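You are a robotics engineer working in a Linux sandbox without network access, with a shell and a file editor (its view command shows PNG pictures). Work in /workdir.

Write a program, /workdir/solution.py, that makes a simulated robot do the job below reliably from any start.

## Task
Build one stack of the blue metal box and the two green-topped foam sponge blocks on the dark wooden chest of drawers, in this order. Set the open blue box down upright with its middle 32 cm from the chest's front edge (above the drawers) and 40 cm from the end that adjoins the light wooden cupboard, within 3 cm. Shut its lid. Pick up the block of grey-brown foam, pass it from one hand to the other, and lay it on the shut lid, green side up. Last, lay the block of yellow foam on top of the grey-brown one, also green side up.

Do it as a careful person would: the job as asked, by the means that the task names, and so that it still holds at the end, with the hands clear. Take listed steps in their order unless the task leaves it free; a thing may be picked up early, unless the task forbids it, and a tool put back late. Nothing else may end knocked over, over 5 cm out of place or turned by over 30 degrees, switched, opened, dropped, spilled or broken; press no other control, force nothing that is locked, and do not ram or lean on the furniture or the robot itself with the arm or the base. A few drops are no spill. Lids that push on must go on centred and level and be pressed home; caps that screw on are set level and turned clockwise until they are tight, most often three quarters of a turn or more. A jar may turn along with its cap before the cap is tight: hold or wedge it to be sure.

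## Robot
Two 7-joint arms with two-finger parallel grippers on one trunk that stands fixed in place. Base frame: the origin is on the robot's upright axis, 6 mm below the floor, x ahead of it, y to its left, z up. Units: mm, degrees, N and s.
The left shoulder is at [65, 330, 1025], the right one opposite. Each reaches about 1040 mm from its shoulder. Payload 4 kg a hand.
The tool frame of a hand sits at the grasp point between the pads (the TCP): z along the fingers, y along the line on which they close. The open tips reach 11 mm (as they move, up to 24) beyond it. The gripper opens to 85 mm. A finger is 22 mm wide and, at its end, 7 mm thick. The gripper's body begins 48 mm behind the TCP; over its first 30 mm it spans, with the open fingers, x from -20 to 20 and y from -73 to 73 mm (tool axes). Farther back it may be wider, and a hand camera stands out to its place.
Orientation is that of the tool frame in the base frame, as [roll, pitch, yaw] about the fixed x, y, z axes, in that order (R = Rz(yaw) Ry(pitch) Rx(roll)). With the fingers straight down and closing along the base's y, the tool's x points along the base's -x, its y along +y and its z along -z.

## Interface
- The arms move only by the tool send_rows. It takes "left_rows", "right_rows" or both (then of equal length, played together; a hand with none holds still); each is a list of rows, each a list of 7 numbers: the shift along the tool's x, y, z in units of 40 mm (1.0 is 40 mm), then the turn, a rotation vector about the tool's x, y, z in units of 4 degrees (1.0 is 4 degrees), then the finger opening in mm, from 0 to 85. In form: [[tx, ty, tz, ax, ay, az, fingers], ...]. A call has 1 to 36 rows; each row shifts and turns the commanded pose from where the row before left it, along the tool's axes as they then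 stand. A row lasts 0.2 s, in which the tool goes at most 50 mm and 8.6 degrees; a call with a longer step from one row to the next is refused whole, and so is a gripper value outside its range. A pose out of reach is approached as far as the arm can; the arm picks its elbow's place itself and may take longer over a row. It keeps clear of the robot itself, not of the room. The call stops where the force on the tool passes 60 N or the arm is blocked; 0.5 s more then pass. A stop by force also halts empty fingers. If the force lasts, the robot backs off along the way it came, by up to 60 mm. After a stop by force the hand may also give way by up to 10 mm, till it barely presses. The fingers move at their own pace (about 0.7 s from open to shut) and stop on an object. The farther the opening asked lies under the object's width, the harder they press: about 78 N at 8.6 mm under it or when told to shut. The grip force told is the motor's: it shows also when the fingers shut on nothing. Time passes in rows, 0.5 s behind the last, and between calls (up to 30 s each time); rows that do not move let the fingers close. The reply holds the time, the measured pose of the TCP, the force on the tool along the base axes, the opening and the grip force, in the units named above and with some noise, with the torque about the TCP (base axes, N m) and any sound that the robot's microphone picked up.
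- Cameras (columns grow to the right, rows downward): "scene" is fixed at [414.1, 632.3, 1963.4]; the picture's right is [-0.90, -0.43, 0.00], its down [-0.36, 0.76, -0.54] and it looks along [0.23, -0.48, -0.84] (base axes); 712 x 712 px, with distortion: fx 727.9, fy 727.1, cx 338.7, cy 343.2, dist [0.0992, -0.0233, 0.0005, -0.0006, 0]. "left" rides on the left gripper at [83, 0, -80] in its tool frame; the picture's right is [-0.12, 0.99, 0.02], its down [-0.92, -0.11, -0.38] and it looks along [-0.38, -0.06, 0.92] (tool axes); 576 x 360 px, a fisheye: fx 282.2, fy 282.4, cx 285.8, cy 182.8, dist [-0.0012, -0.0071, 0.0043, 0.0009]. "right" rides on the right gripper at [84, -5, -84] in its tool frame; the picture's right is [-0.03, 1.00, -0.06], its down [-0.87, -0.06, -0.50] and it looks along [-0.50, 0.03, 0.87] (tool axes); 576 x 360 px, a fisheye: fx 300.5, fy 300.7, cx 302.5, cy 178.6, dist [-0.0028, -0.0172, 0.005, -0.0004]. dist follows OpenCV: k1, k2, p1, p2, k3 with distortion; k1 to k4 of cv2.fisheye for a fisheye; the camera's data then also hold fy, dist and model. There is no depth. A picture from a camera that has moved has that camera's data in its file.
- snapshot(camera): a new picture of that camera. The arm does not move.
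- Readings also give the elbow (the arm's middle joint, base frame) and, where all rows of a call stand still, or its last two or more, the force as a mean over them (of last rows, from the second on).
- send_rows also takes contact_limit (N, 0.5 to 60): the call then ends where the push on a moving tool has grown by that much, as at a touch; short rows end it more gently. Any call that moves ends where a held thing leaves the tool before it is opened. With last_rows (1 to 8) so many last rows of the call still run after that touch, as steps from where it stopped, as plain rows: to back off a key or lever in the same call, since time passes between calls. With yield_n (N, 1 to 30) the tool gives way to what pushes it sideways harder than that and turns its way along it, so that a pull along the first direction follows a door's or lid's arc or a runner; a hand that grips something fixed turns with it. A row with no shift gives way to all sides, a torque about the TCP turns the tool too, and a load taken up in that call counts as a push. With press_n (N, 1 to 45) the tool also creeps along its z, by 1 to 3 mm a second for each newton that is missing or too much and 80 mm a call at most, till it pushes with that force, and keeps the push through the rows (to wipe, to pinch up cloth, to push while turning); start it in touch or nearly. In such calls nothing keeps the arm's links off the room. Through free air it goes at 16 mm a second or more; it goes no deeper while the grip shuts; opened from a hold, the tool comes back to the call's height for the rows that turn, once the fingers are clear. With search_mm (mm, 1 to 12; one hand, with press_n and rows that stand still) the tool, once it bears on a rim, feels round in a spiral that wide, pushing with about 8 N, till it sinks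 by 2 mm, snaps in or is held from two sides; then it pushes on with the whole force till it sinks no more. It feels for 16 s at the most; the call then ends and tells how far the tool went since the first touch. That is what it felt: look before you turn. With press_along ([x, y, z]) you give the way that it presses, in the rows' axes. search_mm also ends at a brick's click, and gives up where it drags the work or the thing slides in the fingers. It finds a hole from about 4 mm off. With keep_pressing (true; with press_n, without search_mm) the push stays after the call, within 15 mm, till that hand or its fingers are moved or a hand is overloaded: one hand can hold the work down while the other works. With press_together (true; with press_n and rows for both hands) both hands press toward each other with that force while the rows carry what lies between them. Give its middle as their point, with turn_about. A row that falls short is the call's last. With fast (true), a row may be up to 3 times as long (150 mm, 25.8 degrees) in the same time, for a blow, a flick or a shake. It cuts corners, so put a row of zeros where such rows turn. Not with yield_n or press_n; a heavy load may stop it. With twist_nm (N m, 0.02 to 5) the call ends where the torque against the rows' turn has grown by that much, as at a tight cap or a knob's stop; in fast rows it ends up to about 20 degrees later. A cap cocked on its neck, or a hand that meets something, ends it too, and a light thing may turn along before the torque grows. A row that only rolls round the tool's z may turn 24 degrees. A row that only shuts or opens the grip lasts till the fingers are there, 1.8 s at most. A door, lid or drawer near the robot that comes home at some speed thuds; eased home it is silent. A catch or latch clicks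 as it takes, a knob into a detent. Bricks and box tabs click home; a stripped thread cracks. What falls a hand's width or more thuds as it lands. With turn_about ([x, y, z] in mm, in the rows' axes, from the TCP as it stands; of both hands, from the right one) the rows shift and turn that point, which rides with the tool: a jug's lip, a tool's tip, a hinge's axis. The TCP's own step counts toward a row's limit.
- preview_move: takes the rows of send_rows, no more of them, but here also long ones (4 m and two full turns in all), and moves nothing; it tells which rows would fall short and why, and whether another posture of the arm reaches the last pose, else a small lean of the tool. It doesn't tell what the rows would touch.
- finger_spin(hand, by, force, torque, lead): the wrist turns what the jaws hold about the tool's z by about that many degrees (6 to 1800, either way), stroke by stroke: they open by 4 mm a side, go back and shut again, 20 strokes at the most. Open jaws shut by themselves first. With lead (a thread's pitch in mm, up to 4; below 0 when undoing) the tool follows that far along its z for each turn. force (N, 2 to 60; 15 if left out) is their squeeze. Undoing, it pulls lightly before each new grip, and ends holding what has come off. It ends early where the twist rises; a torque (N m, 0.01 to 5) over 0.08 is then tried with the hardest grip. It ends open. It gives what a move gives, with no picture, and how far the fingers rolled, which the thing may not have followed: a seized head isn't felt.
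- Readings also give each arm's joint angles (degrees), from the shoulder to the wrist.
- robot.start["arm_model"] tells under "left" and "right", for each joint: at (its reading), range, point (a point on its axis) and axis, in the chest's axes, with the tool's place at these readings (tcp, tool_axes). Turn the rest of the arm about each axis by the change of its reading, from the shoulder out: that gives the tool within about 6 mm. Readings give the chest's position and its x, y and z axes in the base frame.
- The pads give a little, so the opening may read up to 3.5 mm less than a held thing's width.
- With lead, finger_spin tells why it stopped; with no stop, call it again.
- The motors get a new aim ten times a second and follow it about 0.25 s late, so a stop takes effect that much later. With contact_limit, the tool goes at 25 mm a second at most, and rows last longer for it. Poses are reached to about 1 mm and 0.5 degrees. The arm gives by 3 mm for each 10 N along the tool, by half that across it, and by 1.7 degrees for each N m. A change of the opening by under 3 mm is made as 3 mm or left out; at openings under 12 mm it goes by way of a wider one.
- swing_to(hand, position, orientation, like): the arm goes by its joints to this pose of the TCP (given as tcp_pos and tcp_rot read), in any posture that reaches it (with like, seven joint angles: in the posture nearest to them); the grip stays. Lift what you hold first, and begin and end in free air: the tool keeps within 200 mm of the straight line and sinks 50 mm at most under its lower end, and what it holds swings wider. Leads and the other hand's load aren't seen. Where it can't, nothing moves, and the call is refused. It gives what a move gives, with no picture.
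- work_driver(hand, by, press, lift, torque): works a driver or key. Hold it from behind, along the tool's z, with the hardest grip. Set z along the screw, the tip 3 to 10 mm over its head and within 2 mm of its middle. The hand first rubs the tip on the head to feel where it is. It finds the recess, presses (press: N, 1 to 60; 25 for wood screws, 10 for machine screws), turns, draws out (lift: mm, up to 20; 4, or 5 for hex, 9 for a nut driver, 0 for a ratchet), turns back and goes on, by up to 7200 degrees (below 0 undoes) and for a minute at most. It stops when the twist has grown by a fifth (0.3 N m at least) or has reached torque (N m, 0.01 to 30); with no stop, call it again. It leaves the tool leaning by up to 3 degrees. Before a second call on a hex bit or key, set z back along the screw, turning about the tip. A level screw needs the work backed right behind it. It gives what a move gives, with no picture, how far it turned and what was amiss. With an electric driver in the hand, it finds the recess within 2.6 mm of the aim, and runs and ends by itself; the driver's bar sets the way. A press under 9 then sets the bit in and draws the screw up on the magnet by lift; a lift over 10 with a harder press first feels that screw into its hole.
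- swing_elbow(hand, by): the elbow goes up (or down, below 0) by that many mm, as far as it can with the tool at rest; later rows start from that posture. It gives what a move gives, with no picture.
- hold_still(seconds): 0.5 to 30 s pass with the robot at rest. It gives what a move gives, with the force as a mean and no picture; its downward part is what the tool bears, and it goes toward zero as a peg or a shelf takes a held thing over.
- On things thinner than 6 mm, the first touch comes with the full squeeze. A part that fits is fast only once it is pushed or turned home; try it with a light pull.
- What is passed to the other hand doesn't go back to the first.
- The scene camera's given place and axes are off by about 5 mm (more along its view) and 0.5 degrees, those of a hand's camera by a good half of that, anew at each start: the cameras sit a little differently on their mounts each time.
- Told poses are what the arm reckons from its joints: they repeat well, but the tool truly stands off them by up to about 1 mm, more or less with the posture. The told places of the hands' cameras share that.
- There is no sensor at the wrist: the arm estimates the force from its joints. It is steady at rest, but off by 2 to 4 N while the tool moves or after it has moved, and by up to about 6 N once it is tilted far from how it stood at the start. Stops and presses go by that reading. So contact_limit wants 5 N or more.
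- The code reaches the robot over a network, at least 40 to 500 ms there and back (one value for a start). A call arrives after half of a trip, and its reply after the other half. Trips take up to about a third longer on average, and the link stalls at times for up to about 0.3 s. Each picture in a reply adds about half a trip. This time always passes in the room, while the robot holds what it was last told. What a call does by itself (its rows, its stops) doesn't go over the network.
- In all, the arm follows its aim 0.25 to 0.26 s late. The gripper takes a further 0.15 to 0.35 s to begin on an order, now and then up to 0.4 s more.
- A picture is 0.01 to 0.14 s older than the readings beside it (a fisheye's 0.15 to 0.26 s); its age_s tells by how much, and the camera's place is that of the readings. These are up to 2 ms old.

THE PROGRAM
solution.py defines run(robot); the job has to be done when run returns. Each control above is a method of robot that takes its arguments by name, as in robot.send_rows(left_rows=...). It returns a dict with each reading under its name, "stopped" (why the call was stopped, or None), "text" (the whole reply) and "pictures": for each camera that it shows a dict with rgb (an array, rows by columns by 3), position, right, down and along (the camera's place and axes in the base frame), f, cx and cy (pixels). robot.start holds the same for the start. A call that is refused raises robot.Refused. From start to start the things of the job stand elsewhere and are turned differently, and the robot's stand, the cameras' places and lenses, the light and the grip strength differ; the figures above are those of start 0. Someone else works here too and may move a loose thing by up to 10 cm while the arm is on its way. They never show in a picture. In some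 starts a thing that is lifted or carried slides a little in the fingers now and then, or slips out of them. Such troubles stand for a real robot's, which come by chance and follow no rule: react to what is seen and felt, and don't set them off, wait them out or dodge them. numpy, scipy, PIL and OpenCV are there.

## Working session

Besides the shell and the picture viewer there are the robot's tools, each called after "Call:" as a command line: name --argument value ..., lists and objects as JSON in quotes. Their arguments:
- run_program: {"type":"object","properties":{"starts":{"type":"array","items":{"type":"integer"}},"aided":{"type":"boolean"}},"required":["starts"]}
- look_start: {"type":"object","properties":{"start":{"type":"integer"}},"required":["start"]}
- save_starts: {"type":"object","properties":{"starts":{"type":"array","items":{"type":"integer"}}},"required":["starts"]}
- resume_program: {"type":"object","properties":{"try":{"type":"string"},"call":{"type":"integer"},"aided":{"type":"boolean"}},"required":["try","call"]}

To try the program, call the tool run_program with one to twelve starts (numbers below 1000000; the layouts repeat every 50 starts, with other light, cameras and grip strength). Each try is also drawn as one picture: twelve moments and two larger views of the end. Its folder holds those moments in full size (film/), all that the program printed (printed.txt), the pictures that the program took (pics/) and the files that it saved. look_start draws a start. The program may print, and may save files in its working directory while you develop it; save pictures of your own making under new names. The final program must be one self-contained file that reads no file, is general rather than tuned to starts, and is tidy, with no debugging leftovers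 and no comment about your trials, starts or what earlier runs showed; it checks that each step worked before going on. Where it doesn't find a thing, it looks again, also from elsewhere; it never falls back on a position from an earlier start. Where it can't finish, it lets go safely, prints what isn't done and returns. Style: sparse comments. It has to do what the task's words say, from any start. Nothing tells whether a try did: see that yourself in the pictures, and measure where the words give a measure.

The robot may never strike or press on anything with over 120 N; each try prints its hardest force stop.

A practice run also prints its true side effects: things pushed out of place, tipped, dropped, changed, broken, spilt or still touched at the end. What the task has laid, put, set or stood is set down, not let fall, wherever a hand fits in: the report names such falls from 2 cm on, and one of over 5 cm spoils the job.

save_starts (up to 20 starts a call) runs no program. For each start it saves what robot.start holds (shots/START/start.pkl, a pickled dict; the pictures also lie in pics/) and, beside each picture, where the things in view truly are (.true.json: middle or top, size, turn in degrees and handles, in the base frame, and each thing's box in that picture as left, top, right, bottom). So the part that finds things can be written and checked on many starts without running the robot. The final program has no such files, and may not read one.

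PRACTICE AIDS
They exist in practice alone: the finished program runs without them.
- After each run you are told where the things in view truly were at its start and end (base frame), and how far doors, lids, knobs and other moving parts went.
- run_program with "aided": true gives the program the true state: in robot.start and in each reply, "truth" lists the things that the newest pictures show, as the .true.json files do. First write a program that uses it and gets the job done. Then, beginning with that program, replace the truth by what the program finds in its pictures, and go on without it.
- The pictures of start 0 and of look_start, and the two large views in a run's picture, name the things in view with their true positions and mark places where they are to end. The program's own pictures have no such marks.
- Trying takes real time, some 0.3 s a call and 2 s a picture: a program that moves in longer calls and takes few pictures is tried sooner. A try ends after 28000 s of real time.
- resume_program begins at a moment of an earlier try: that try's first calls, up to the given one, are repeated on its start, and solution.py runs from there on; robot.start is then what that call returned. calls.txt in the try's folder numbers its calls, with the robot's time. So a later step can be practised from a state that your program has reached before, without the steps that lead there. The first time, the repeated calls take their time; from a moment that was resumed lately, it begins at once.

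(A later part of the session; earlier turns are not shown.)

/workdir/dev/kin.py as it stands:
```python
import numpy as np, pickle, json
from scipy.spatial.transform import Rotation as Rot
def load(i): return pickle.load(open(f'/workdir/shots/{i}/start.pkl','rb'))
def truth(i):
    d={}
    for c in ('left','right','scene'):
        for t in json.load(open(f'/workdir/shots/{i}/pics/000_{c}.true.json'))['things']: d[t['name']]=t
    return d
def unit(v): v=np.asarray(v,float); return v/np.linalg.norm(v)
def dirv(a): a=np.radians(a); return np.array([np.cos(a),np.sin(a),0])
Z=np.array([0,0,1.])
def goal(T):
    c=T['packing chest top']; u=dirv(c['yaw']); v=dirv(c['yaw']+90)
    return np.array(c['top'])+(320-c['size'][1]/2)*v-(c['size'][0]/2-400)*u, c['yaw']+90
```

```bash
cd /workdir && cat dev/p2_vision.py && cat dev/t1.py
```

```text
# ---------------------------------------------------------------- seeing

@dataclass
class Blob:
    outline: np.ndarray
    middle: np.ndarray
    area: float


class View:
    """One picture with its camera. Outlines and middles of its blobs are unit rays."""

    def __init__(self, picture, hidden=(), on_hand=False):
        u, _, vt = np.linalg.svd(np.column_stack([picture[k] for k in ("right", "down", "along")]))
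        self.frame = Frame(picture["position"], u @ vt)
        self.focal = np.array([picture["f"], picture.get("fy", picture["f"])], float)
        self.centre = np.array([picture["cx"], picture["cy"]], float)
        self.dist = np.array(picture.get("dist", np.zeros(5)), float)
        self.fisheye = picture.get("model") == "fisheye"
        self.on_hand = on_hand
        rgb = np.asarray(picture["rgb"], np.float32)
        self.log = np.log(cv2.GaussianBlur(rgb, (0, 0), 0.9) + 8)
        self.usable = np.zeros(rgb.shape[:2], np.uint8)
        self.usable[2:-2, 2:-2] = 1
        if self.fisheye:
            black = cv2.morphologyEx((rgb.max(axis=2) < 6).astype(np.uint8), cv2.MORPH_OPEN, np.ones((5, 5)))
            self.usable[cv2.dilate(black, np.ones((9, 9))) > 0] = 0
        for solid in hidden:
            cv2.fillConvexPoly(self.usable, cv2.convexHull(self.project(solid).astype(np.int32)), 0)
        self.found = {}

    def error(self, distance):
        return 2.5 + 0.005 * distance if self.on_hand else 5 + 0.008 * distance

    def project(self, points):
        c = self.frame.local(points)
        if not self.fisheye:
            c[..., 2] = np.maximum(c[..., 2], 0.8 * np.hypot(c[..., 0], c[..., 1]))
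            flat = cv2.projectPoints(c.reshape(-1, 3), np.zeros(3), np.zeros(3), np.eye(3), self.dist)[0]
            return flat.reshape(*c.shape[:-1], 2) * self.focal + self.centre
        radius = np.hypot(c[..., 0], c[..., 1]) + 1e-9
        angle = np.minimum(np.arctan2(radius, c[..., 2]), 1.5)
        bent = angle * np.polyval([*self.dist[3::-1], 1], angle ** 2)
        return c[..., :2] * (bent / radius)[..., None] * self.focal + self.centre

    def rays(self, pixels):
        flat = ((np.asarray(pixels, float) - self.centre) / self.focal).reshape(-1, 1, 2)
        undistort = cv2.fisheye.undistortPoints if self.fisheye else cv2.undistortPoints
        rays = np.column_stack([undistort(flat, np.eye(3), self.dist)[:, 0], np.ones(len(flat))])
        return rays / np.linalg.norm(rays, axis=1, keepdims=True) @ self.frame.R.T

    def colours(self, points):
        """Log colours at a grid of points; NaN where the picture doesn't show them."""
        pixels = self.project(points).astype(np.float32)
        values = cv2.remap(self.log, pixels, None, cv2.INTER_LINEAR)
        values[cv2.remap(self.usable, pixels, None, cv2.INTER_NEAREST) == 0] = np.nan
        return values

    def at_height(self, ray, z):
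        return self.frame.p + ray * (z - self.frame.p[2]) / min(ray[2], -0.05)

    def strength(self, colour):
        r, g, b = np.moveaxis(self.log, 2, 0)
        if colour == "blue":
            return np.minimum(b - r - 0.33, 1.6 * (b - g - 0.2))
        return np.minimum(2 * g - r - b - 0.4, 2 * np.minimum(g - r - 0.1, g - b - 0.05))

    def blobs(self, colour):
        if colour not in self.found:
            strength = self.strength(colour)
            self.found[colour] = self.regions(strength > 0, strength > 0.12)
        return self.found[colour]

    def regions(self, mask, sure):
        mask = cv2.morphologyEx(mask.astype(np.uint8), cv2.MORPH_CLOSE, np.ones((3, 3)))
        mask = cv2.morphologyEx(mask, cv2.MORPH_OPEN, cv2.getStructuringElement(cv2.MORPH_ELLIPSE, (5, 5)))
        count, labels, stats, middles = cv2.connectedComponentsWithStats(mask)
        blobs = []
        for k in range(1, count):
            area = stats[k, cv2.CC_STAT_AREA]
            if area < 120 or sure[labels == k].mean() < 0.3:
                continue
            contours = cv2.findContours((labels == k).astype(np.uint8), cv2.RETR_EXTERNAL, cv2.CHAIN_APPROX_NONE)[0]
            edge = max(contours, key=len)[:, 0]
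            edge = edge[::max(1, len(edge) // 110)]
            edge = edge[self.usable[edge[:, 1], edge[:, 0]] > 0]
            if len(edge) >= 12:
                blobs.append(Blob(self.rays(edge), self.rays(middles[k])[0], area / self.focal.prod()))
        return sorted(blobs, key=lambda blob: -blob.area)


class Sighting:
    """Blobs of one view, laid out in mm on a plane through the thing that faces the camera."""

    def __init__(self, view, blobs, middle):
        self.view = view
        self.distance = norm(middle - view.frame.p)
        z = unit(middle - view.frame.p)
        x = unit(np.cross(view.frame.y, z))
        self.frame = Frame(view.frame.p, np.column_stack([x, np.cross(z, x), z]))
        self.outline = self.flatten(view.frame.p + self.distance * np.vstack([b.outline for b in blobs]))
        self.area = sum(b.area for b in blobs) * self.distance ** 2
        self.shift = np.zeros(2)

    def flatten(self, points):
        c = self.frame.local(points)
        return c[:, :2] / np.maximum(c[:, 2:], 5.0) * self.distance

    def hull(self, solid):
        flat = self.flatten(solid)
        return flat[cv2.convexHull(flat.astype(np.float32), returnPoints=False)[:, 0]]

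    def gaps(self, solids):
        """Signed distance of each outline point from the silhouette of the convex solids."""
        gaps = []
        for solid in solids:
            hull = self.hull(solid)
            normals = (np.roll(hull, -1, axis=0) - hull)[:, ::-1] * [1, -1]
            normals /= np.linalg.norm(normals, axis=1, keepdims=True) + 1e-12
            gaps.append(((self.outline + self.shift) @ normals.T - (hull * normals).sum(axis=1)).max(axis=1))
        return np.min(gaps, axis=0)

    def agreement(self, solids):
        return float(np.mean(np.abs(self.gaps(solids)) < 2.5 + 0.002 * self.distance))

    def coverage(self, solid):
        return self.area / cv2.contourArea(self.hull(solid).astype(np.float32))


def sightings_near(views, colour, solids, within):
    middle = np.vstack(solids).mean(axis=0)
    sightings = []
    for view in views:
        blobs = [b for b in view.blobs(colour) if b.middle @ unit(middle - view.frame.p) > 0.5
                 and np.median(Sighting(view, [b], middle).gaps(solids)) < within]
        if blobs:
            sightings.append(Sighting(view, [b for b in blobs if b.area > 0.25 * blobs[0].area], middle))
    return sightings


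def fit(build, spreads, sightings, shape=lambda thing: thing.solids()):
    """Fit build(changes) to the outlines; each camera may be off by its usual error.

    Returns the thing and the share of the outlines that it explains."""
    spreads = np.array(spreads, float)
    n = len(spreads)

    def residuals(values, scale):
        solids = shape(build(values[:n] * spreads))
        parts = [values]
        for sighting, shift in zip(sightings, values[n:].reshape(-1, 2)):
            sighting.shift = shift * sighting.view.error(sighting.distance)
            gaps = sighting.gaps(solids) / (1 + 0.001 * sighting.distance)
            parts.append(0.6 * scale * np.sign(gaps) * np.sqrt(np.log1p((gaps / scale) ** 2)))
        return np.concatenate(parts)

    values = np.zeros(n + 2 * len(sightings))
    for scale in (10.0, 1.2):
        values = least_squares(residuals, values, args=(scale,), max_nfev=25, ftol=1e-4).x
    residuals(values, 1.0)
    thing = build(values[:n] * spreads)
    return thing, float(np.mean([s.agreement(shape(thing)) for s in sightings]))


def fit_box(views, guess, height_spread=3.0, size_spread=0.003):
    def build(d):
        frame = level(guess.frame.p + d[:3], guess.frame.yaw + d[3])
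        size = np.array([guess.length, guess.width + d[5], guess.height + d[6]]) * (1 + d[4])
        return Box(frame, *size, guess.angle + d[7])

    sightings = sightings_near(views, "blue", guess.solids(), 60)
    if not sightings:
        return guess, 0.0
    spreads = [60, 60, height_spread, 25, size_spread, 60 * size_spread, 50 * size_spread, 15]
    return fit(build, spreads, sightings)


def search_box(view, model, **spreads):
    """Best fit to the large blue blobs of a view, whatever the box's turn and the lid's angle."""
    best = (model, 0.0)
    for angle, blob, yaw in product((105, 0, 50), view.blobs("blue")[:2], (0, -35, 35)):
        middle = view.at_height(blob.middle, model.frame.p[2] + 65) - 65 * UP
        guess = replace(model, frame=level(middle - 0.4 * angle * heading(yaw), yaw), angle=angle)
        best = max(best, fit_box([view], guess, **spreads), key=lambda result: result[1])
        if best[1] > 0.85:
            break
    return best


def fit_sponge(sightings, guess, shifts=(40, 40, 2), turns=(0.1, 0.1, 40), size_spread=0.3):
    def build(d):
        change = Frame(d[:3], Rotation.from_rotvec(d[3:6], degrees=True).as_matrix())
        return replace(guess, frame=guess.frame @ change, length=guess.length + d[6], width=guess.width + d[7])

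    if not sightings:
        return guess, 0.0
    return fit(build, [*shifts, *turns, size_spread, size_spread], sightings)


def foam_colours(view, sponge):
    """Yellowness of the foam on each side that faces the camera, with how large the side looks."""
    sides = []
    for axis, sign in product((0, 1), (1, -1)):
        grid = np.zeros((4, 12, 3))
        grid[..., axis] = sign * sponge.half[axis]
        grid[..., 1 - axis] = np.linspace(-0.7, 0.7, 12) * sponge.half[1 - axis]
        grid[..., 2] = np.linspace(-9, 2, 4)[:, None]
        points = sponge.frame.world(grid)
        to_camera = view.frame.p - points.mean(axis=(0, 1))
        pixels = sign * sponge.frame.R[:, axis] @ unit(to_camera) * 24 * view.focal[0] / norm(to_camera)
        r, g, b = np.moveaxis(view.colours(points), 2, 0)
        foam = g - r < 0.15
        if pixels > 2.5 and foam.sum() > 12:
            sides.append((float(np.median((g - b)[foam])), pixels ** 2 * foam.mean()))
    return sides


def search_sponges(views, heights):
    """Sponges lying green side up on one of the heights, each with its foam's yellowness."""
    groups = []
    for view in sorted(views, key=lambda v: not v.on_hand):
        for blob in view.blobs("green")[:5]:
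            tries = []
            for z in heights:
                outline = np.array([view.at_height(ray, z + 30) for ray in blob.outline])
                (x, y), (a, b), yaw = cv2.minAreaRect(outline[:, :2].astype(np.float32))
                if not 50 < max(a, b) < 135:
                    continue
                guess = Sponge(level([x, y, z + 16], yaw if a > b else yaw + 90))
                sighting = Sighting(view, [blob], guess.frame.p)
                sponge, score = fit_sponge([sighting], guess, size_spread=0.6)
                coverage = sighting.coverage(sponge.solids()[0])
                if score > 0.6 and coverage > 0.55:
                    tries.append((score - abs(coverage - 1), sponge, sighting))
            if not tries:
                continue
            _, sponge, sighting = max(tries, key=lambda t: t[0])
            group = next((g for g in groups if norm(sighting.flatten([g[0][0].frame.p])) < 45), None)
            if group is None:
                groups.append([(sponge, sighting)])
            else:
                group.append((sponge, sighting))
    found = []
    for group in groups:
        sides = [side for sponge, s in group for side in foam_colours(s.view, sponge)]
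        if sides:
            values, weights = zip(*sides)
            sponge, _ = fit_sponge([s for _, s in group], group[0][0], size_spread=2)
            found.append((sponge, float(np.average(values, weights=weights))))
    return found


def colour_profile(view, frame, across, along):
    """Median log colour along the frame's y, at each step of its x."""
    a, b = np.meshgrid(across, along, indexing="ij")
    colours = view.colours(frame.world(np.stack([a, b, 0 * a], axis=-1)))
    shown = np.isfinite(colours[..., 0]).mean(axis=1) > 0.3
    if shown.sum() < 10:
        return np.zeros((len(across), 3))
    profile = np.nanmedian(colours[shown], axis=1)
    return np.column_stack([np.interp(across, across[shown], channel) for channel in profile.T])


def steepest_rise(view, frame, across, along, mix):
    slope = gaussian_filter1d(colour_profile(view, frame, across, along) @ mix, 1.5, order=1)
    return float(slope.max()), float(across[slope.argmax()])


def find_chest(end_view, middle_view, top):
    """The chest's edges, from a view down on its cupboard end and one down on its middle."""
    redness, lightness = np.array([1.0, -1.0, 0.0]), np.ones(3) / 3
    fronts = []
    for view, along in ((end_view, np.arange(-400.0, -40, 8)), (middle_view, np.arange(-280.0, 280, 12))):
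        foot = np.array([*view.frame.p[:2], top])
        best = 0.0
        for yaws in (np.arange(-20, 20.1, 1.0), np.arange(-1, 1.1, 0.2)):
            rise, offset, best = max((*steepest_rise(view, level(foot, yaw), np.arange(-260.0, 80), along, redness),
                                      yaw) for yaw in best + yaws)
        if rise < 0.012:
            raise Setback("the chest's front edge doesn't show")
        fronts.append(level(foot + offset * heading(best), best))
    if abs(fronts[0].yaw - fronts[1].yaw) > 2.5 or abs(fronts[0].local(fronts[1].p)[0]) > 16:
        raise Setback("the two views of the chest's front edge disagree")
    front = fronts[0].toward(fronts[1], 0.5)
    front = front.moved(front.local(end_view.frame.p)[1] * front.y)

    sideways = front @ level([0, 0, 0], 90)
    across, along = np.arange(-200.0, 200), np.arange(-330.0, -25, 4)
    rise, cupboard = steepest_rise(end_view, sideways, across, along, lightness)
    if rise < 0.05:
        raise Setback("the cupboard's edge doesn't show")
    _, end = steepest_rise(end_view, sideways, cupboard + np.arange(-50.0, -6), along, -lightness - redness)
    frame = front.moved(end * front.y)

    middle = frame.local(middle_view.frame.p)[1]
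    _, depth = steepest_rise(middle_view, frame, np.arange(420.0, 620, 2), middle + np.arange(-140.0, 80, 5),
                             lightness - redness)
    return Chest(frame, depth)


import sys,os,time; sys.path.insert(0,'/workdir/dev')
from lib import *
from kin import load,truth
np.set_printoptions(precision=0,suppress=True,linewidth=200)
for i in sorted(int(x) for x in os.listdir('/workdir/shots')):
    s=load(i); T=truth(i); t=time.time()
    vs=[View(s['pictures'][c],on_hand=c!='scene') for c in ('scene','left','right')]
    b,sc=search_box(vs[0],Box(level([0,0,860],0)),height_spread=50,size_spread=0.03)
    tb=T['cash box']; tp=np.array([*tb['centre'][:2],tb['foot_top_z'][0]])
    out=[]
    for sp,y in search_sponges(vs[:1],[b.frame.p[2]]):
        n=min(('sponge','grimy old sponge'),key=lambda n:norm(T[n]['centre']-sp.frame.p))
        out.append(f"{n[0]} {norm((sp.frame.p-T[n]['centre'])[:2]):.0f} y{y:.2f}")
    print(i,b.frame.p-tp,f"{b.frame.yaw-tb['yaw']-90:.1f} L{b.length-tb['size'][0]:.0f} a{b.angle:.0f} s{sc:.2f}",*sorted(out),f'{time.time()-t:.1f}s')
```

```bash
cd /workdir && cat dev/base.py dev/e2.py dev/e3.py
```

```text
import numpy as np
import cv2
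from scipy.spatial.transform import Rotation as Rot
np.set_printoptions(precision=1, suppress=True, linewidth=200)
UP = np.array([0.0, 0.0, 1.0])
def unit(v):
    v = np.asarray(v, float); return v / np.linalg.norm(v)
def heading(a):
    a = np.radians(a); return np.array([np.cos(a), np.sin(a), 0.0])
def turn(axis, deg):
    return Rot.from_rotvec(unit(axis) * np.radians(deg)).as_matrix()
def aim(yaw, tilt):
    f = heading(yaw); t = np.radians(tilt)
    z = f * np.sin(t) - UP * np.cos(t); x = f * np.cos(t) + UP * np.sin(t)
    return np.column_stack([x, np.cross(z, x), z])
class Arms:
    def __init__(self, robot):
        self.robot = robot; self.r = robot.start
        self.grip = {h: min(85.0, self.r[h + '_grip_width']) if self.r[h+'_gripper_force']<5 else max(0,self.r[h + '_grip_width']-9) for h in ('left', 'right')}
        self.T = {}
        self.note(self.r)
        self.cmd = {h: self.pose(h) for h in ('left', 'right')}
    def sync(self, *hs):
        for h in hs: self.cmd[h] = self.pose(h)
    def note(self, r):
        self.r = r
        for t in r.get('truth', []) or []: self.T[t['name']] = t
        return r
    def pose(self, h):
        return np.array(self.r[h + '_tcp_pos'], float), Rot.from_euler('xyz', self.r[h + '_tcp_rot'], degrees=True).as_matrix()
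    def show(self, tag, hands=('left', 'right')):
        r = self.r
        print('##', tag, 't', r['time'], 'stopped', r['stopped'], 'pics', list(r.get('pictures', {})), [l for l in r['text'].split('\n') if 'sound' in l or 'hear' in l])
        for h in hands:
            print('   ', h[0], r[h + '_tcp_pos'], r[h + '_tcp_rot'], 'F', r[h + '_force'], 'T', r[h + '_ft_torque'], 'w', r[h + '_grip_width'], r[h + '_gripper_force'], 'q', np.round(r[h + '_joint angles']).astype(int), 'el', np.round(r[h + '_elbow']).astype(int), 'err', self.pose(h)[0] - self.cmd[h][0], np.degrees(Rot.from_matrix(self.pose(h)[1] @ self.cmd[h][1].T).as_rotvec()))
    def rows(self, paths, grips, step, ang):
        n = len(next(iter(paths.values())))
        cur = {h: self.cmd[h] for h in paths}; rows = {h: [] for h in paths}
        for k in range(n):
            m = 1
            for h in paths:
                p, R = paths[h][k]
                m = max(m, int(np.ceil(np.linalg.norm(p - cur[h][0]) / step)), int(np.ceil(np.degrees(Rot.from_matrix(cur[h][1].T @ R).magnitude()) / ang)))
            for h in paths:
                p0, R0 = cur[h]; p, R = paths[h][k]
                w = Rot.from_matrix(R0.T @ R).as_rotvec() / m
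                for i in range(m):
                    Ri = R0 @ Rot.from_rotvec(w * i).as_matrix()
                    rows[h].append([*map(float, Ri.T @ (p - p0) / m / 40), *map(float, np.degrees(w) / 4), float(grips[h])])
                cur[h] = (p, R)
        return rows
    def go(self, step=40, ang=8, grip=None, still=0, **kw):
        paths = {h: kw.pop(h) for h in ('left', 'right') if h in kw}
        paths = {h: (v if isinstance(v, list) else [v]) for h, v in paths.items()}
        if grip is not None:
            for h in paths: self.grip[h] = grip
        rows = self.rows(paths, self.grip, step, ang)
        for h in rows: rows[h] += [[0, 0, 0, 0, 0, 0, float(self.grip[h])]] * still
        for i in range(0, len(next(iter(rows.values()))), 36):
            self.note(self.robot.send_rows(**{h + '_rows': v[i:i + 36] for h, v in rows.items()}, **kw))
            if self.r['stopped']:
                self.sync(*paths); return False
        for h in paths: self.cmd[h] = paths[h][-1]
        return True
    def fingers(self, n=2, **w):
        self.grip.update(w)
        self.note(self.robot.send_rows(**{h + '_rows': [[0, 0, 0, 0, 0, 0, float(v)]] * n for h, v in w.items()}))
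    def swing(self, h, p, R, **kw):
        self.note(self.robot.swing_to(hand=h, position=[*map(float, p)], orientation=[*map(float, Rot.from_matrix(R).as_euler('xyz', degrees=True))], **kw))
        self.cmd[h] = (p, R)
    def snap(self, *cs):
        for c in cs:
            r = self.robot.snapshot(camera=c)
            for t in r.get('truth', []) or []: self.T[t['name']] = t
        return r
def run(robot):
    A = Arms(robot); T = A.T
    b = T['cash box']; c = np.array(b['centre']); yaw = b['yaw'] + 90
    f, l = heading(yaw), heading(yaw + 90)
    ch = T['packing chest top']; cy = ch['yaw'] + 90
    g = np.array(ch['top']) + (320 - ch['size'][1] / 2) * heading(cy) + (ch['size'][0] / 2 - 400) * heading(cy + 90)
    pl, pr = np.array([420, 300, 1230.]), np.array([420, -150, 1230.])
    l0, r0 = A.pose('left')[0], A.pose('right')[0]
    A.go(left=[((l0 + pl) / 2, aim(-90, 0)), (pl, aim(0, 25))], right=[((r0 + pr) / 2, aim(90, 0)), (pr, aim(0, 25))])
    S = (('left', 1), ('right', -1))
    first = True
    for lean, dz, off in ((0, 19, 25), (6, 19, 25), (12, 8, 25), (8, 8, -20), (8, 10, 35)):
        gp = {h: (c + s * l * (b['size'][0] / 2 - 4) + off * f + UP * dz, turn(f, -s * lean) @ aim(yaw, 45)) for h, s in S}
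        if first:
            A.go(grip=40, **{h: (p + UP * 120 - f * 80, R) for h, (p, R) in gp.items()})
            A.go(**{h: (p + UP * 45 - f * 20, R) for h, (p, R) in gp.items()}); first = False
        A.go(step=10, **gp); A.show(f'at {lean} {dz} {off}')
        A.fingers(left=0, right=0, n=4); A.show('shut')
        A.go(step=5, still=4, **{h: (p + UP * 15, R) for h, (p, R) in gp.items()}); A.show('lift')
        if off == 35: break
        A.go(step=5, **gp)
        A.fingers(left=40, right=40)
    Q = turn(UP, cy - yaw); g[2] = c[2]
    gq = {h: (g + Q @ (p - c), Q @ R) for h, (p, R) in gp.items()}
    A.go(step=15, ang=2, still=4, **{h: (p + UP * 15, R) for h, (p, R) in gq.items()}); A.show('carried')
    A.snap('scene'); print(T['cash box'])
    A.go(step=3, still=4, **gq); A.show('down')
    A.fingers(left=40, right=40, n=4); A.show('open')
    A.go(**{h: (p + UP * 120 - f * 80, R) for h, (p, R) in gq.items()}); A.show('up')
    A.go(left=(np.array([480, 330, 1130.]), aim(0, 45)))
    A.snap('scene'); print(T['cash box'], T['cash box lid'], g)
    A.note(robot.hold_still(seconds=0.5))
def tip(w): return np.sqrt(57**2 - (w / 2 - 5)**2) - 32
def main(robot):
    A = Arms(robot); T = A.T
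    A.snap('scene')
    b = T['cash box']; yaw = b['yaw'] + 90
    f, l = heading(yaw), heading(yaw + 90)
    piv = np.array(T['cash box lid']['pivot'])
    def es(t): t = np.radians(t); return -f * np.cos(t) + UP * np.sin(t)
    def en(t): t = np.radians(t); return f * np.sin(t) + UP * np.cos(t)
    def ori(pitch, yw=-12):
        t = 90 + pitch
        z = turn(es(t), yw) @ en(t); y = es(t)
        return np.column_stack([np.cross(y, z), y, z])
    def at(t, R, y, z): return piv + l * 60 + 172 * es(t) - R @ np.array([0, y, z]), R
    L = ['left']
    def lid(): A.snap('scene'); print('LID', T['cash box lid']['now'], T['cash box']['centre'], T['cash box']['yaw'], [s for s in A.r['text'].split('\n') if not s.startswith(('left', 'right', 'chest', 'time', 'stopped'))])
    A.go(right=(np.array([480, -300, 1130.]), aim(0, 45)))
    R = ori(5)
    A.swing('left', np.array([640, 230, 1150.]), R, like=[15, 20, 0, 120, 0, -45, -90]); A.show('swung', L)
    A.go(grip=30, left=at(105, R, 3, 80)); A.show('pre', L)
    A.sync('left')
    A.go(left=at(105, R, 3, 10))
    A.go(step=2, contact_limit=6, left=at(105, R, 25, 10)); A.show('touch', L)
    d = A.cmd['left'][0] - at(105, R, 15, 10)[0]
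    A.go(step=8, press_n=10, press_along=[0, -1, 0], left=[(at(t, R, 15, 10)[0] + d, R) for t in [105] * 4 + list(range(103, 70, -2))]); A.show('71', L); lid()
    A.sync('left')
    A.go(step=3, left=at(71, R, -2, 6)); A.show('released', L); lid()
    A.sync('left')
    def rest(t):
        w = np.interp(t, [50, 70], [70, 30])
        return at(t, ori(np.interp(t, [40, 71], [35, 5]), np.interp(t, [30, 71], [0, -12])), -w / 2 + np.interp(t, [50, 71], [0, 13]), tip(w) - np.interp(t, [10, 30], [12, 18])), w
    for seg in (range(68, 49, -2), range(47, 28, -3), range(26, 7, -3)):
        rows = []
        for t in seg:
            P, w = rest(t); rows += A.rows({'left': [P]}, {'left': w}, 20, 8)['left']; A.cmd['left'] = P
        A.note(robot.send_rows(left_rows=rows)); A.show(t, L); lid(); A.snap('left')
    A.grip['left'] = 70
    R = ori(35, 0); p = at(0, R, -35, tip(70))[0]
    A.go(step=2, left=(p + UP * 9 + f * 8, R)); A.show('low', L); lid(); A.snap('left')
    for k in (4, 0, -4, -10):
        A.go(step=1.5, left=(p + UP * 9 + f * k, R)); A.show('out', L); lid()
    A.go(left=(p + UP * 20 - f * 40, R)); A.snap('left')
    A.go(left=(p + UP * 150 - f * 100, R)); A.snap('scene'); print(T['cash box lid'])
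    A.swing('left', np.array([520, 330, 1150.]), aim(0, 45), like=[0, 0, 0, 110, 0, 30, 0]); A.show('swung', L)
    c = np.array(T['cash box']['centre']); c[2] = 882
    R = aim(yaw + 10, 35)
    A.go(right=(c + UP * 95 - f * 130, aim(yaw + 10, 85))); A.snap('right')
    for k in (-50, -20, 0, 10, 20, 30, 55):
        A.go(grip=0, right=(c + UP * 150 + f * k - R[:, 2] * 24, R)); A.sync('right')
        if k in (-50, 0): A.snap('right')
        A.go(step=3, contact_limit=5, right=(c + UP * 70 + f * k - R[:, 2] * 24 + R[:, 0] * 11, R))
        p, Q = A.pose('right'); q = p + Q @ [-11, 0, 24] - c
        print(k, q @ f, q[2], A.r['right_force'])
        A.go(right=(p + UP * 40, R))
    A.go(right=(np.array([520, -300, 1150.]), aim(0, 45))); lid()
```

```bash
cd /workdir && cat dev/e4.py dev/tail.py dev/kin.py dev/cam.py dev/mont.py
```

```text
SIDE = {'left': 1, 'right': -1}
def posture(hand, p, R):
    s = SIDE[hand]; a, b = 420.8, 314.4
    w = p - 309.5 * R[:, 2] - np.array([60, 330 * s, 1025.]); d = np.linalg.norm(w)
    if d > 733: return None
    u = w / d; along = (a * a - b * b + d * d) / (2 * d)
    bend = np.degrees(np.arccos((d * d - a * a - b * b) / (2 * a * b))); best = []
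    for sw in range(-60, 61, 10):
        e = u * along + np.sqrt(a * a - along**2) * turn(u, sw + .1) @ unit(UP - u * u[2])
        y = unit(np.cross(e, w)); F = np.column_stack([np.cross(y, e / a), y, e / a])
        q1, q2, q3 = Rot.from_matrix(F).as_euler('ZYZ', degrees=True)
        if abs(q3) > 90: q1, q2, q3 = q1 - 180 * np.sign(q1), -q2, q3 - 180 * np.sign(q3)
        q5, q6, q7 = Rot.from_matrix((F @ turn([0, 1, 0], bend)).T @ R @ turn(UP, 180)).as_euler('ZYZ', degrees=True)
        for wr in ((q5, q6, q7), (q5 - 180 * np.sign(q5), -q6, q7 - 180 * np.sign(q7))):
            q = np.array([-s * q1, q2, s * q3, bend, s * wr[0], wr[1], s * wr[2]])
            best.append((np.sum((q / [175, 126, 175, 145, 140, 117, 175])**6) + (sw / 70)**2, list(q)))
    return min(best)[1]
def main(robot):
    A = Arms(robot); T = A.T
    A.snap('scene')
    def sp(n):
        c = np.array(T[n]['corners']); e = [c[1] - c[0], c[2] - c[1]]; e = max(e, key=lambda v: np.hypot(*v[:2]))
        return np.array(T[n]['centre']), np.degrees(np.arctan2(e[1], e[0]))
    def tell(n='grimy old sponge'): print(T[n], [s for s in A.r['text'].split('\n') if not s.startswith(('left', 'right', 'chest', 'time', 'stopped'))])
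    c, yaw = sp('grimy old sponge'); yaw = (yaw + 90) % 180 - 90; z0 = 882; c[2] = z0
    FL = turn(UP, 180)
    R = aim(yaw, 20) @ FL; p = c - 22 * heading(yaw) + 29 * UP
    q = posture('right', p + 120 * UP, R); print(np.round(q))
    A.fingers(right=85, left=85)
    A.swing('right', p + 120 * UP, R, like=q); A.show('hover', ['right']); A.snap('right')
    A.go(right=(p + 40 * UP, R)); A.go(step=10, contact_limit=8, right=(p, R)); A.show('at', ['right']); A.snap('right')
    for w in (60, 56, 52, 48):
        A.fingers(right=w); print(w, A.r['right_grip_width'], A.r['right_gripper_force'])
    A.go(step=20, right=(p + 55 * UP, R)); A.snap('right'); tell()
    h = np.array([610, -40, z0 + 55.])
    A.go(step=25, right=(h - 22 * heading(90) + 29 * UP, aim(90, 20) @ FL)); A.show('offer', ['right']); A.snap('right'); tell()
    RL = aim(-90, 60); pl = h - 25 * heading(-90) + 28 * UP
    pre = pl - 110 * RL[:, 2] + 30 * UP
    q = posture('left', pre, RL); print(np.round(q))
    A.swing('left', pre, RL, like=q); A.show('pre', ['left']); A.snap('left')
    A.go(left=(pl - 60 * RL[:, 2], RL))
    print(robot.preview_move(left_rows=[[0, 0, .25, 0, 0, 0, 85]] * 10)['text'][:500])
    A.go(step=10, contact_limit=8, left=(pl, RL)); A.show('take'); A.snap('left', 'scene')
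    A.fingers(left=50); A.show('both'); A.fingers(right=85); A.show('given')
    pr, Rr = A.cmd['right']
    A.go(step=20, right=[(pr - 70 * Rr[:, 2], Rr), (pr - 120 * Rr[:, 2] - 150 * heading(70), Rr)]); A.snap('left'); tell()
    b = T['cash box']; by = b['yaw'] + 90; t = np.array(b['centre']) - 45 * heading(by); t[2] = z0 + 83.3
    hd = by - 90 + 3; RL2 = aim(hd, 60); pt = t - 25 * heading(hd) + 28 * UP
    A.go(step=20, left=[(pl + 55 * UP, RL), (pt + 25 * UP, RL2)]); A.show('over', ['left']); A.snap('left'); tell()
    A.go(step=5, still=3, left=(pt, RL2)); A.show('down', ['left']); A.snap('left'); tell()
    A.go(step=2, still=3, left=(pt - 4 * UP, RL2)); A.show('down', ['left']); A.snap('scene'); tell()
    A.fingers(left=80); A.go(step=20, left=(pt + 70 * UP - 30 * heading(hd), RL2)); A.snap('left', 'scene'); tell()
def run(robot):
    import contextlib, traceback
    with open('log.txt', 'w') as fh, contextlib.redirect_stdout(fh):
        try: main(robot)
        except Exception: print(traceback.format_exc())
import numpy as np, pickle, json
from scipy.spatial.transform import Rotation as Rot
def load(i): return pickle.load(open(f'/workdir/shots/{i}/start.pkl','rb'))
def truth(i):
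    d={}
    for c in ('left','right','scene'):
        for t in json.load(open(f'/workdir/shots/{i}/pics/000_{c}.true.json'))['things']: d[t['name']]=t
    return d
def unit(v): v=np.asarray(v,float); return v/np.linalg.norm(v)
def dirv(a): a=np.radians(a); return np.array([np.cos(a),np.sin(a),0])
Z=np.array([0,0,1.])
def goal(T):
    c=T['packing chest top']; u=dirv(c['yaw']); v=dirv(c['yaw']+90)
    return np.array(c['top'])+(320-c['size'][1]/2)*v-(c['size'][0]/2-400)*u, c['yaw']+90
import numpy as np, cv2, json
class View:
    def __init__(s, p):
        s.rgb = np.asarray(p['rgb']); s.at = np.array(p['position'], float)
        u, _, vt = np.linalg.svd(np.column_stack([p['right'], p['down'], p['along']])); s.R = u @ vt
        s.K = np.array([[p['f'], 0, p['cx']], [0, p.get('fy', p['f']), p['cy']], [0, 0, 1.]])
        s.fish = p.get('model') == 'fisheye'; s.D = np.array(p.get('dist', [0] * 5), float)
    def project(s, P):
        c = (np.asarray(P, float).reshape(-1, 3) - s.at) @ s.R
        if s.fish: return cv2.fisheye.projectPoints(c[None], np.zeros(3), np.zeros(3), s.K, s.D[:4])[0].reshape(-1, 2)
        return cv2.projectPoints(c, np.zeros(3), np.zeros(3), s.K, s.D)[0].reshape(-1, 2)
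import sys, cv2, numpy as np
def mont(files, out, cols, scale=1.0):
    ims=[]
    for f in files:
        im=cv2.imread(f) if isinstance(f,str) else f
        if scale!=1: im=cv2.resize(im,None,fx=scale,fy=scale,interpolation=cv2.INTER_AREA if scale<1 else cv2.INTER_CUBIC)
        if isinstance(f,str): cv2.putText(im,f[-34:],(4,14),0,0.45,(0,255,255),1)
        ims.append(im)
    h=max(i.shape[0] for i in ims); w=max(i.shape[1] for i in ims)
    rows=(len(ims)+cols-1)//cols
    M=np.zeros((rows*h,cols*w,3),np.uint8)
    for k,i in enumerate(ims): M[k//cols*h:k//cols*h+i.shape[0],k%cols*w:k%cols*w+i.shape[1]]=i
    cv2.imwrite(out,M)
if __name__=='__main__':
    mont(sys.argv[4:],sys.argv[1],int(sys.argv[2]),float(sys.argv[3]))
```

View /workdir/start0/pics/000_scene.png

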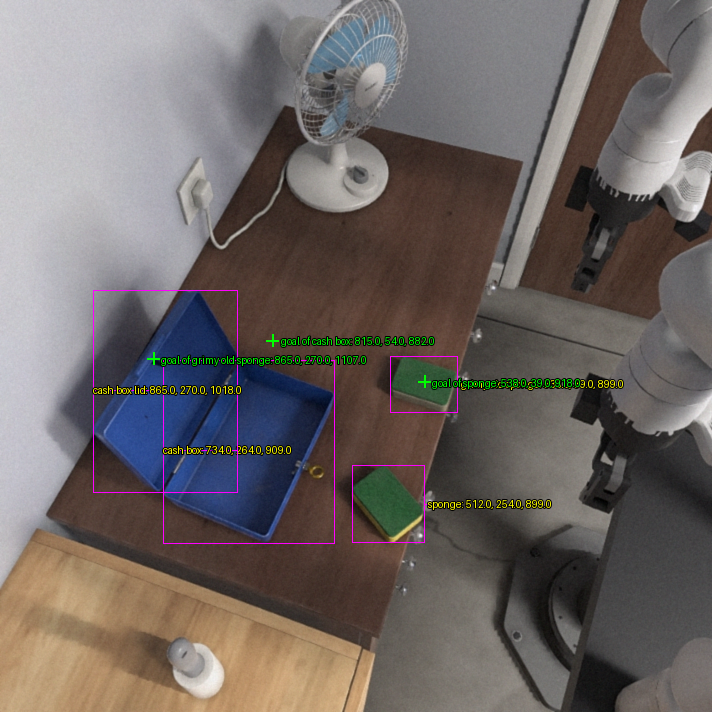

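```bash
cd /workdir && ls view runs/008_start0 runs/008_start0/pics runs/007_start0/pics | head -120; python3 -c "
import sys; sys.path.insert(0,'dev')
from kin import *
for k,v in truth(0).items(): print(k,v)
"
```

```text
runs/007_start0/pics:
049_scene.json
049_scene.png
058_scene.json
058_scene.png
060_scene.json
060_scene.png
062_scene.json
062_scene.png
063_left.json
063_left.png
065_scene.json
065_scene.png
066_left.json
066_left.png
068_scene.json
068_scene.png
069_left.json
069_left.png
071_scene.json
071_scene.png
072_left.json
072_left.png
074_scene.json
074_scene.png
076_scene.json
076_scene.png
078_scene.json
078_scene.png
080_scene.json
080_scene.png
082_left.json
082_left.png
084_scene.json
084_scene.png
088_right.json
088_right.png
090_right.json
090_right.png
099_right.json
099_right.png
119_scene.json
119_scene.png

runs/008_start0:
calls.txt
film
film.png
log.txt
pics
printed.txt
solution.py

runs/008_start0/pics:
125_scene.json
125_scene.png
128_right.json
128_right.png
132_right.json
132_right.png
138_right.json
138_right.png
141_right.json
141_right.png
143_left.json
143_left.png
148_left.json
148_left.png
149_scene.json
149_scene.png
153_left.json
153_left.png
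155_left.json
155_left.png
158_left.json
158_left.png
160_scene.json
160_scene.png
163_left.json
163_left.png
164_scene.json
164_scene.png

view:
m1.png
m2.png
z.png
cash box {'name': 'cash box', 'centre': [734.0, 264.0, 909.0], 'size': [253.0, 170.0, 54.0], 'yaw': -88.0, 'tilt': 0, 'foot_top_z': [882.0, 936.0], 'box': [163, 360, 334, 543]}
packing chest top {'name': 'packing chest top', 'top': [762.0, -33.0, 882.0], 'size': [966.0, 518.0], 'yaw': -84.0}
cash box lid {'name': 'cash box lid', 'centre': [865.0, 270.0, 1018.0], 'handles': [[872.0, 270.0, 1105.0]], 'moves': 'turns', 'axis': [-0.04, 1.0, 0.0], 'pivot': [821.0, 268.0, 937.0], 'now': 105.0, 'shut_open': [0.0, 105.0], 'box': [93, 290, 237, 492]}
grimy old sponge {'name': 'grimy old sponge', 'centre': [538.0, 39.0, 899.0], 'corners': [[581.0, 73.0, 900.0], [490.0, 65.0, 912.0], [496.0, 4.0, 885.0], [587.0, 13.0, 885.0]], 'top_z': 915.0, 'box': [390, 356, 457, 412]}
sponge {'name': 'sponge', 'centre': [512.0, 254.0, 899.0], 'corners': [[486.0, 302.0, 899.0], [458.0, 247.0, 912.0], [539.0, 206.0, 885.0], [567.0, 260.0, 885.0]], 'top_z': 915.0, 'box': [352, 465, 424, 542]}
```

```bash
cd /workdir && python3 dev/mont.py view/m1.png 3 0.9 runs/008_start0/pics/128_right.png runs/008_start0/pics/138_right.png runs/008_start0/pics/143_left.png runs/008_start0/pics/148_left.png runs/008_start0/pics/155_left.png runs/008_start0/pics/163_left.png runs/007_start0/pics/088_right.png runs/007_start0/pics/063_left.png runs/007_start0/pics/082_left.png
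```

```text
(no output)
```

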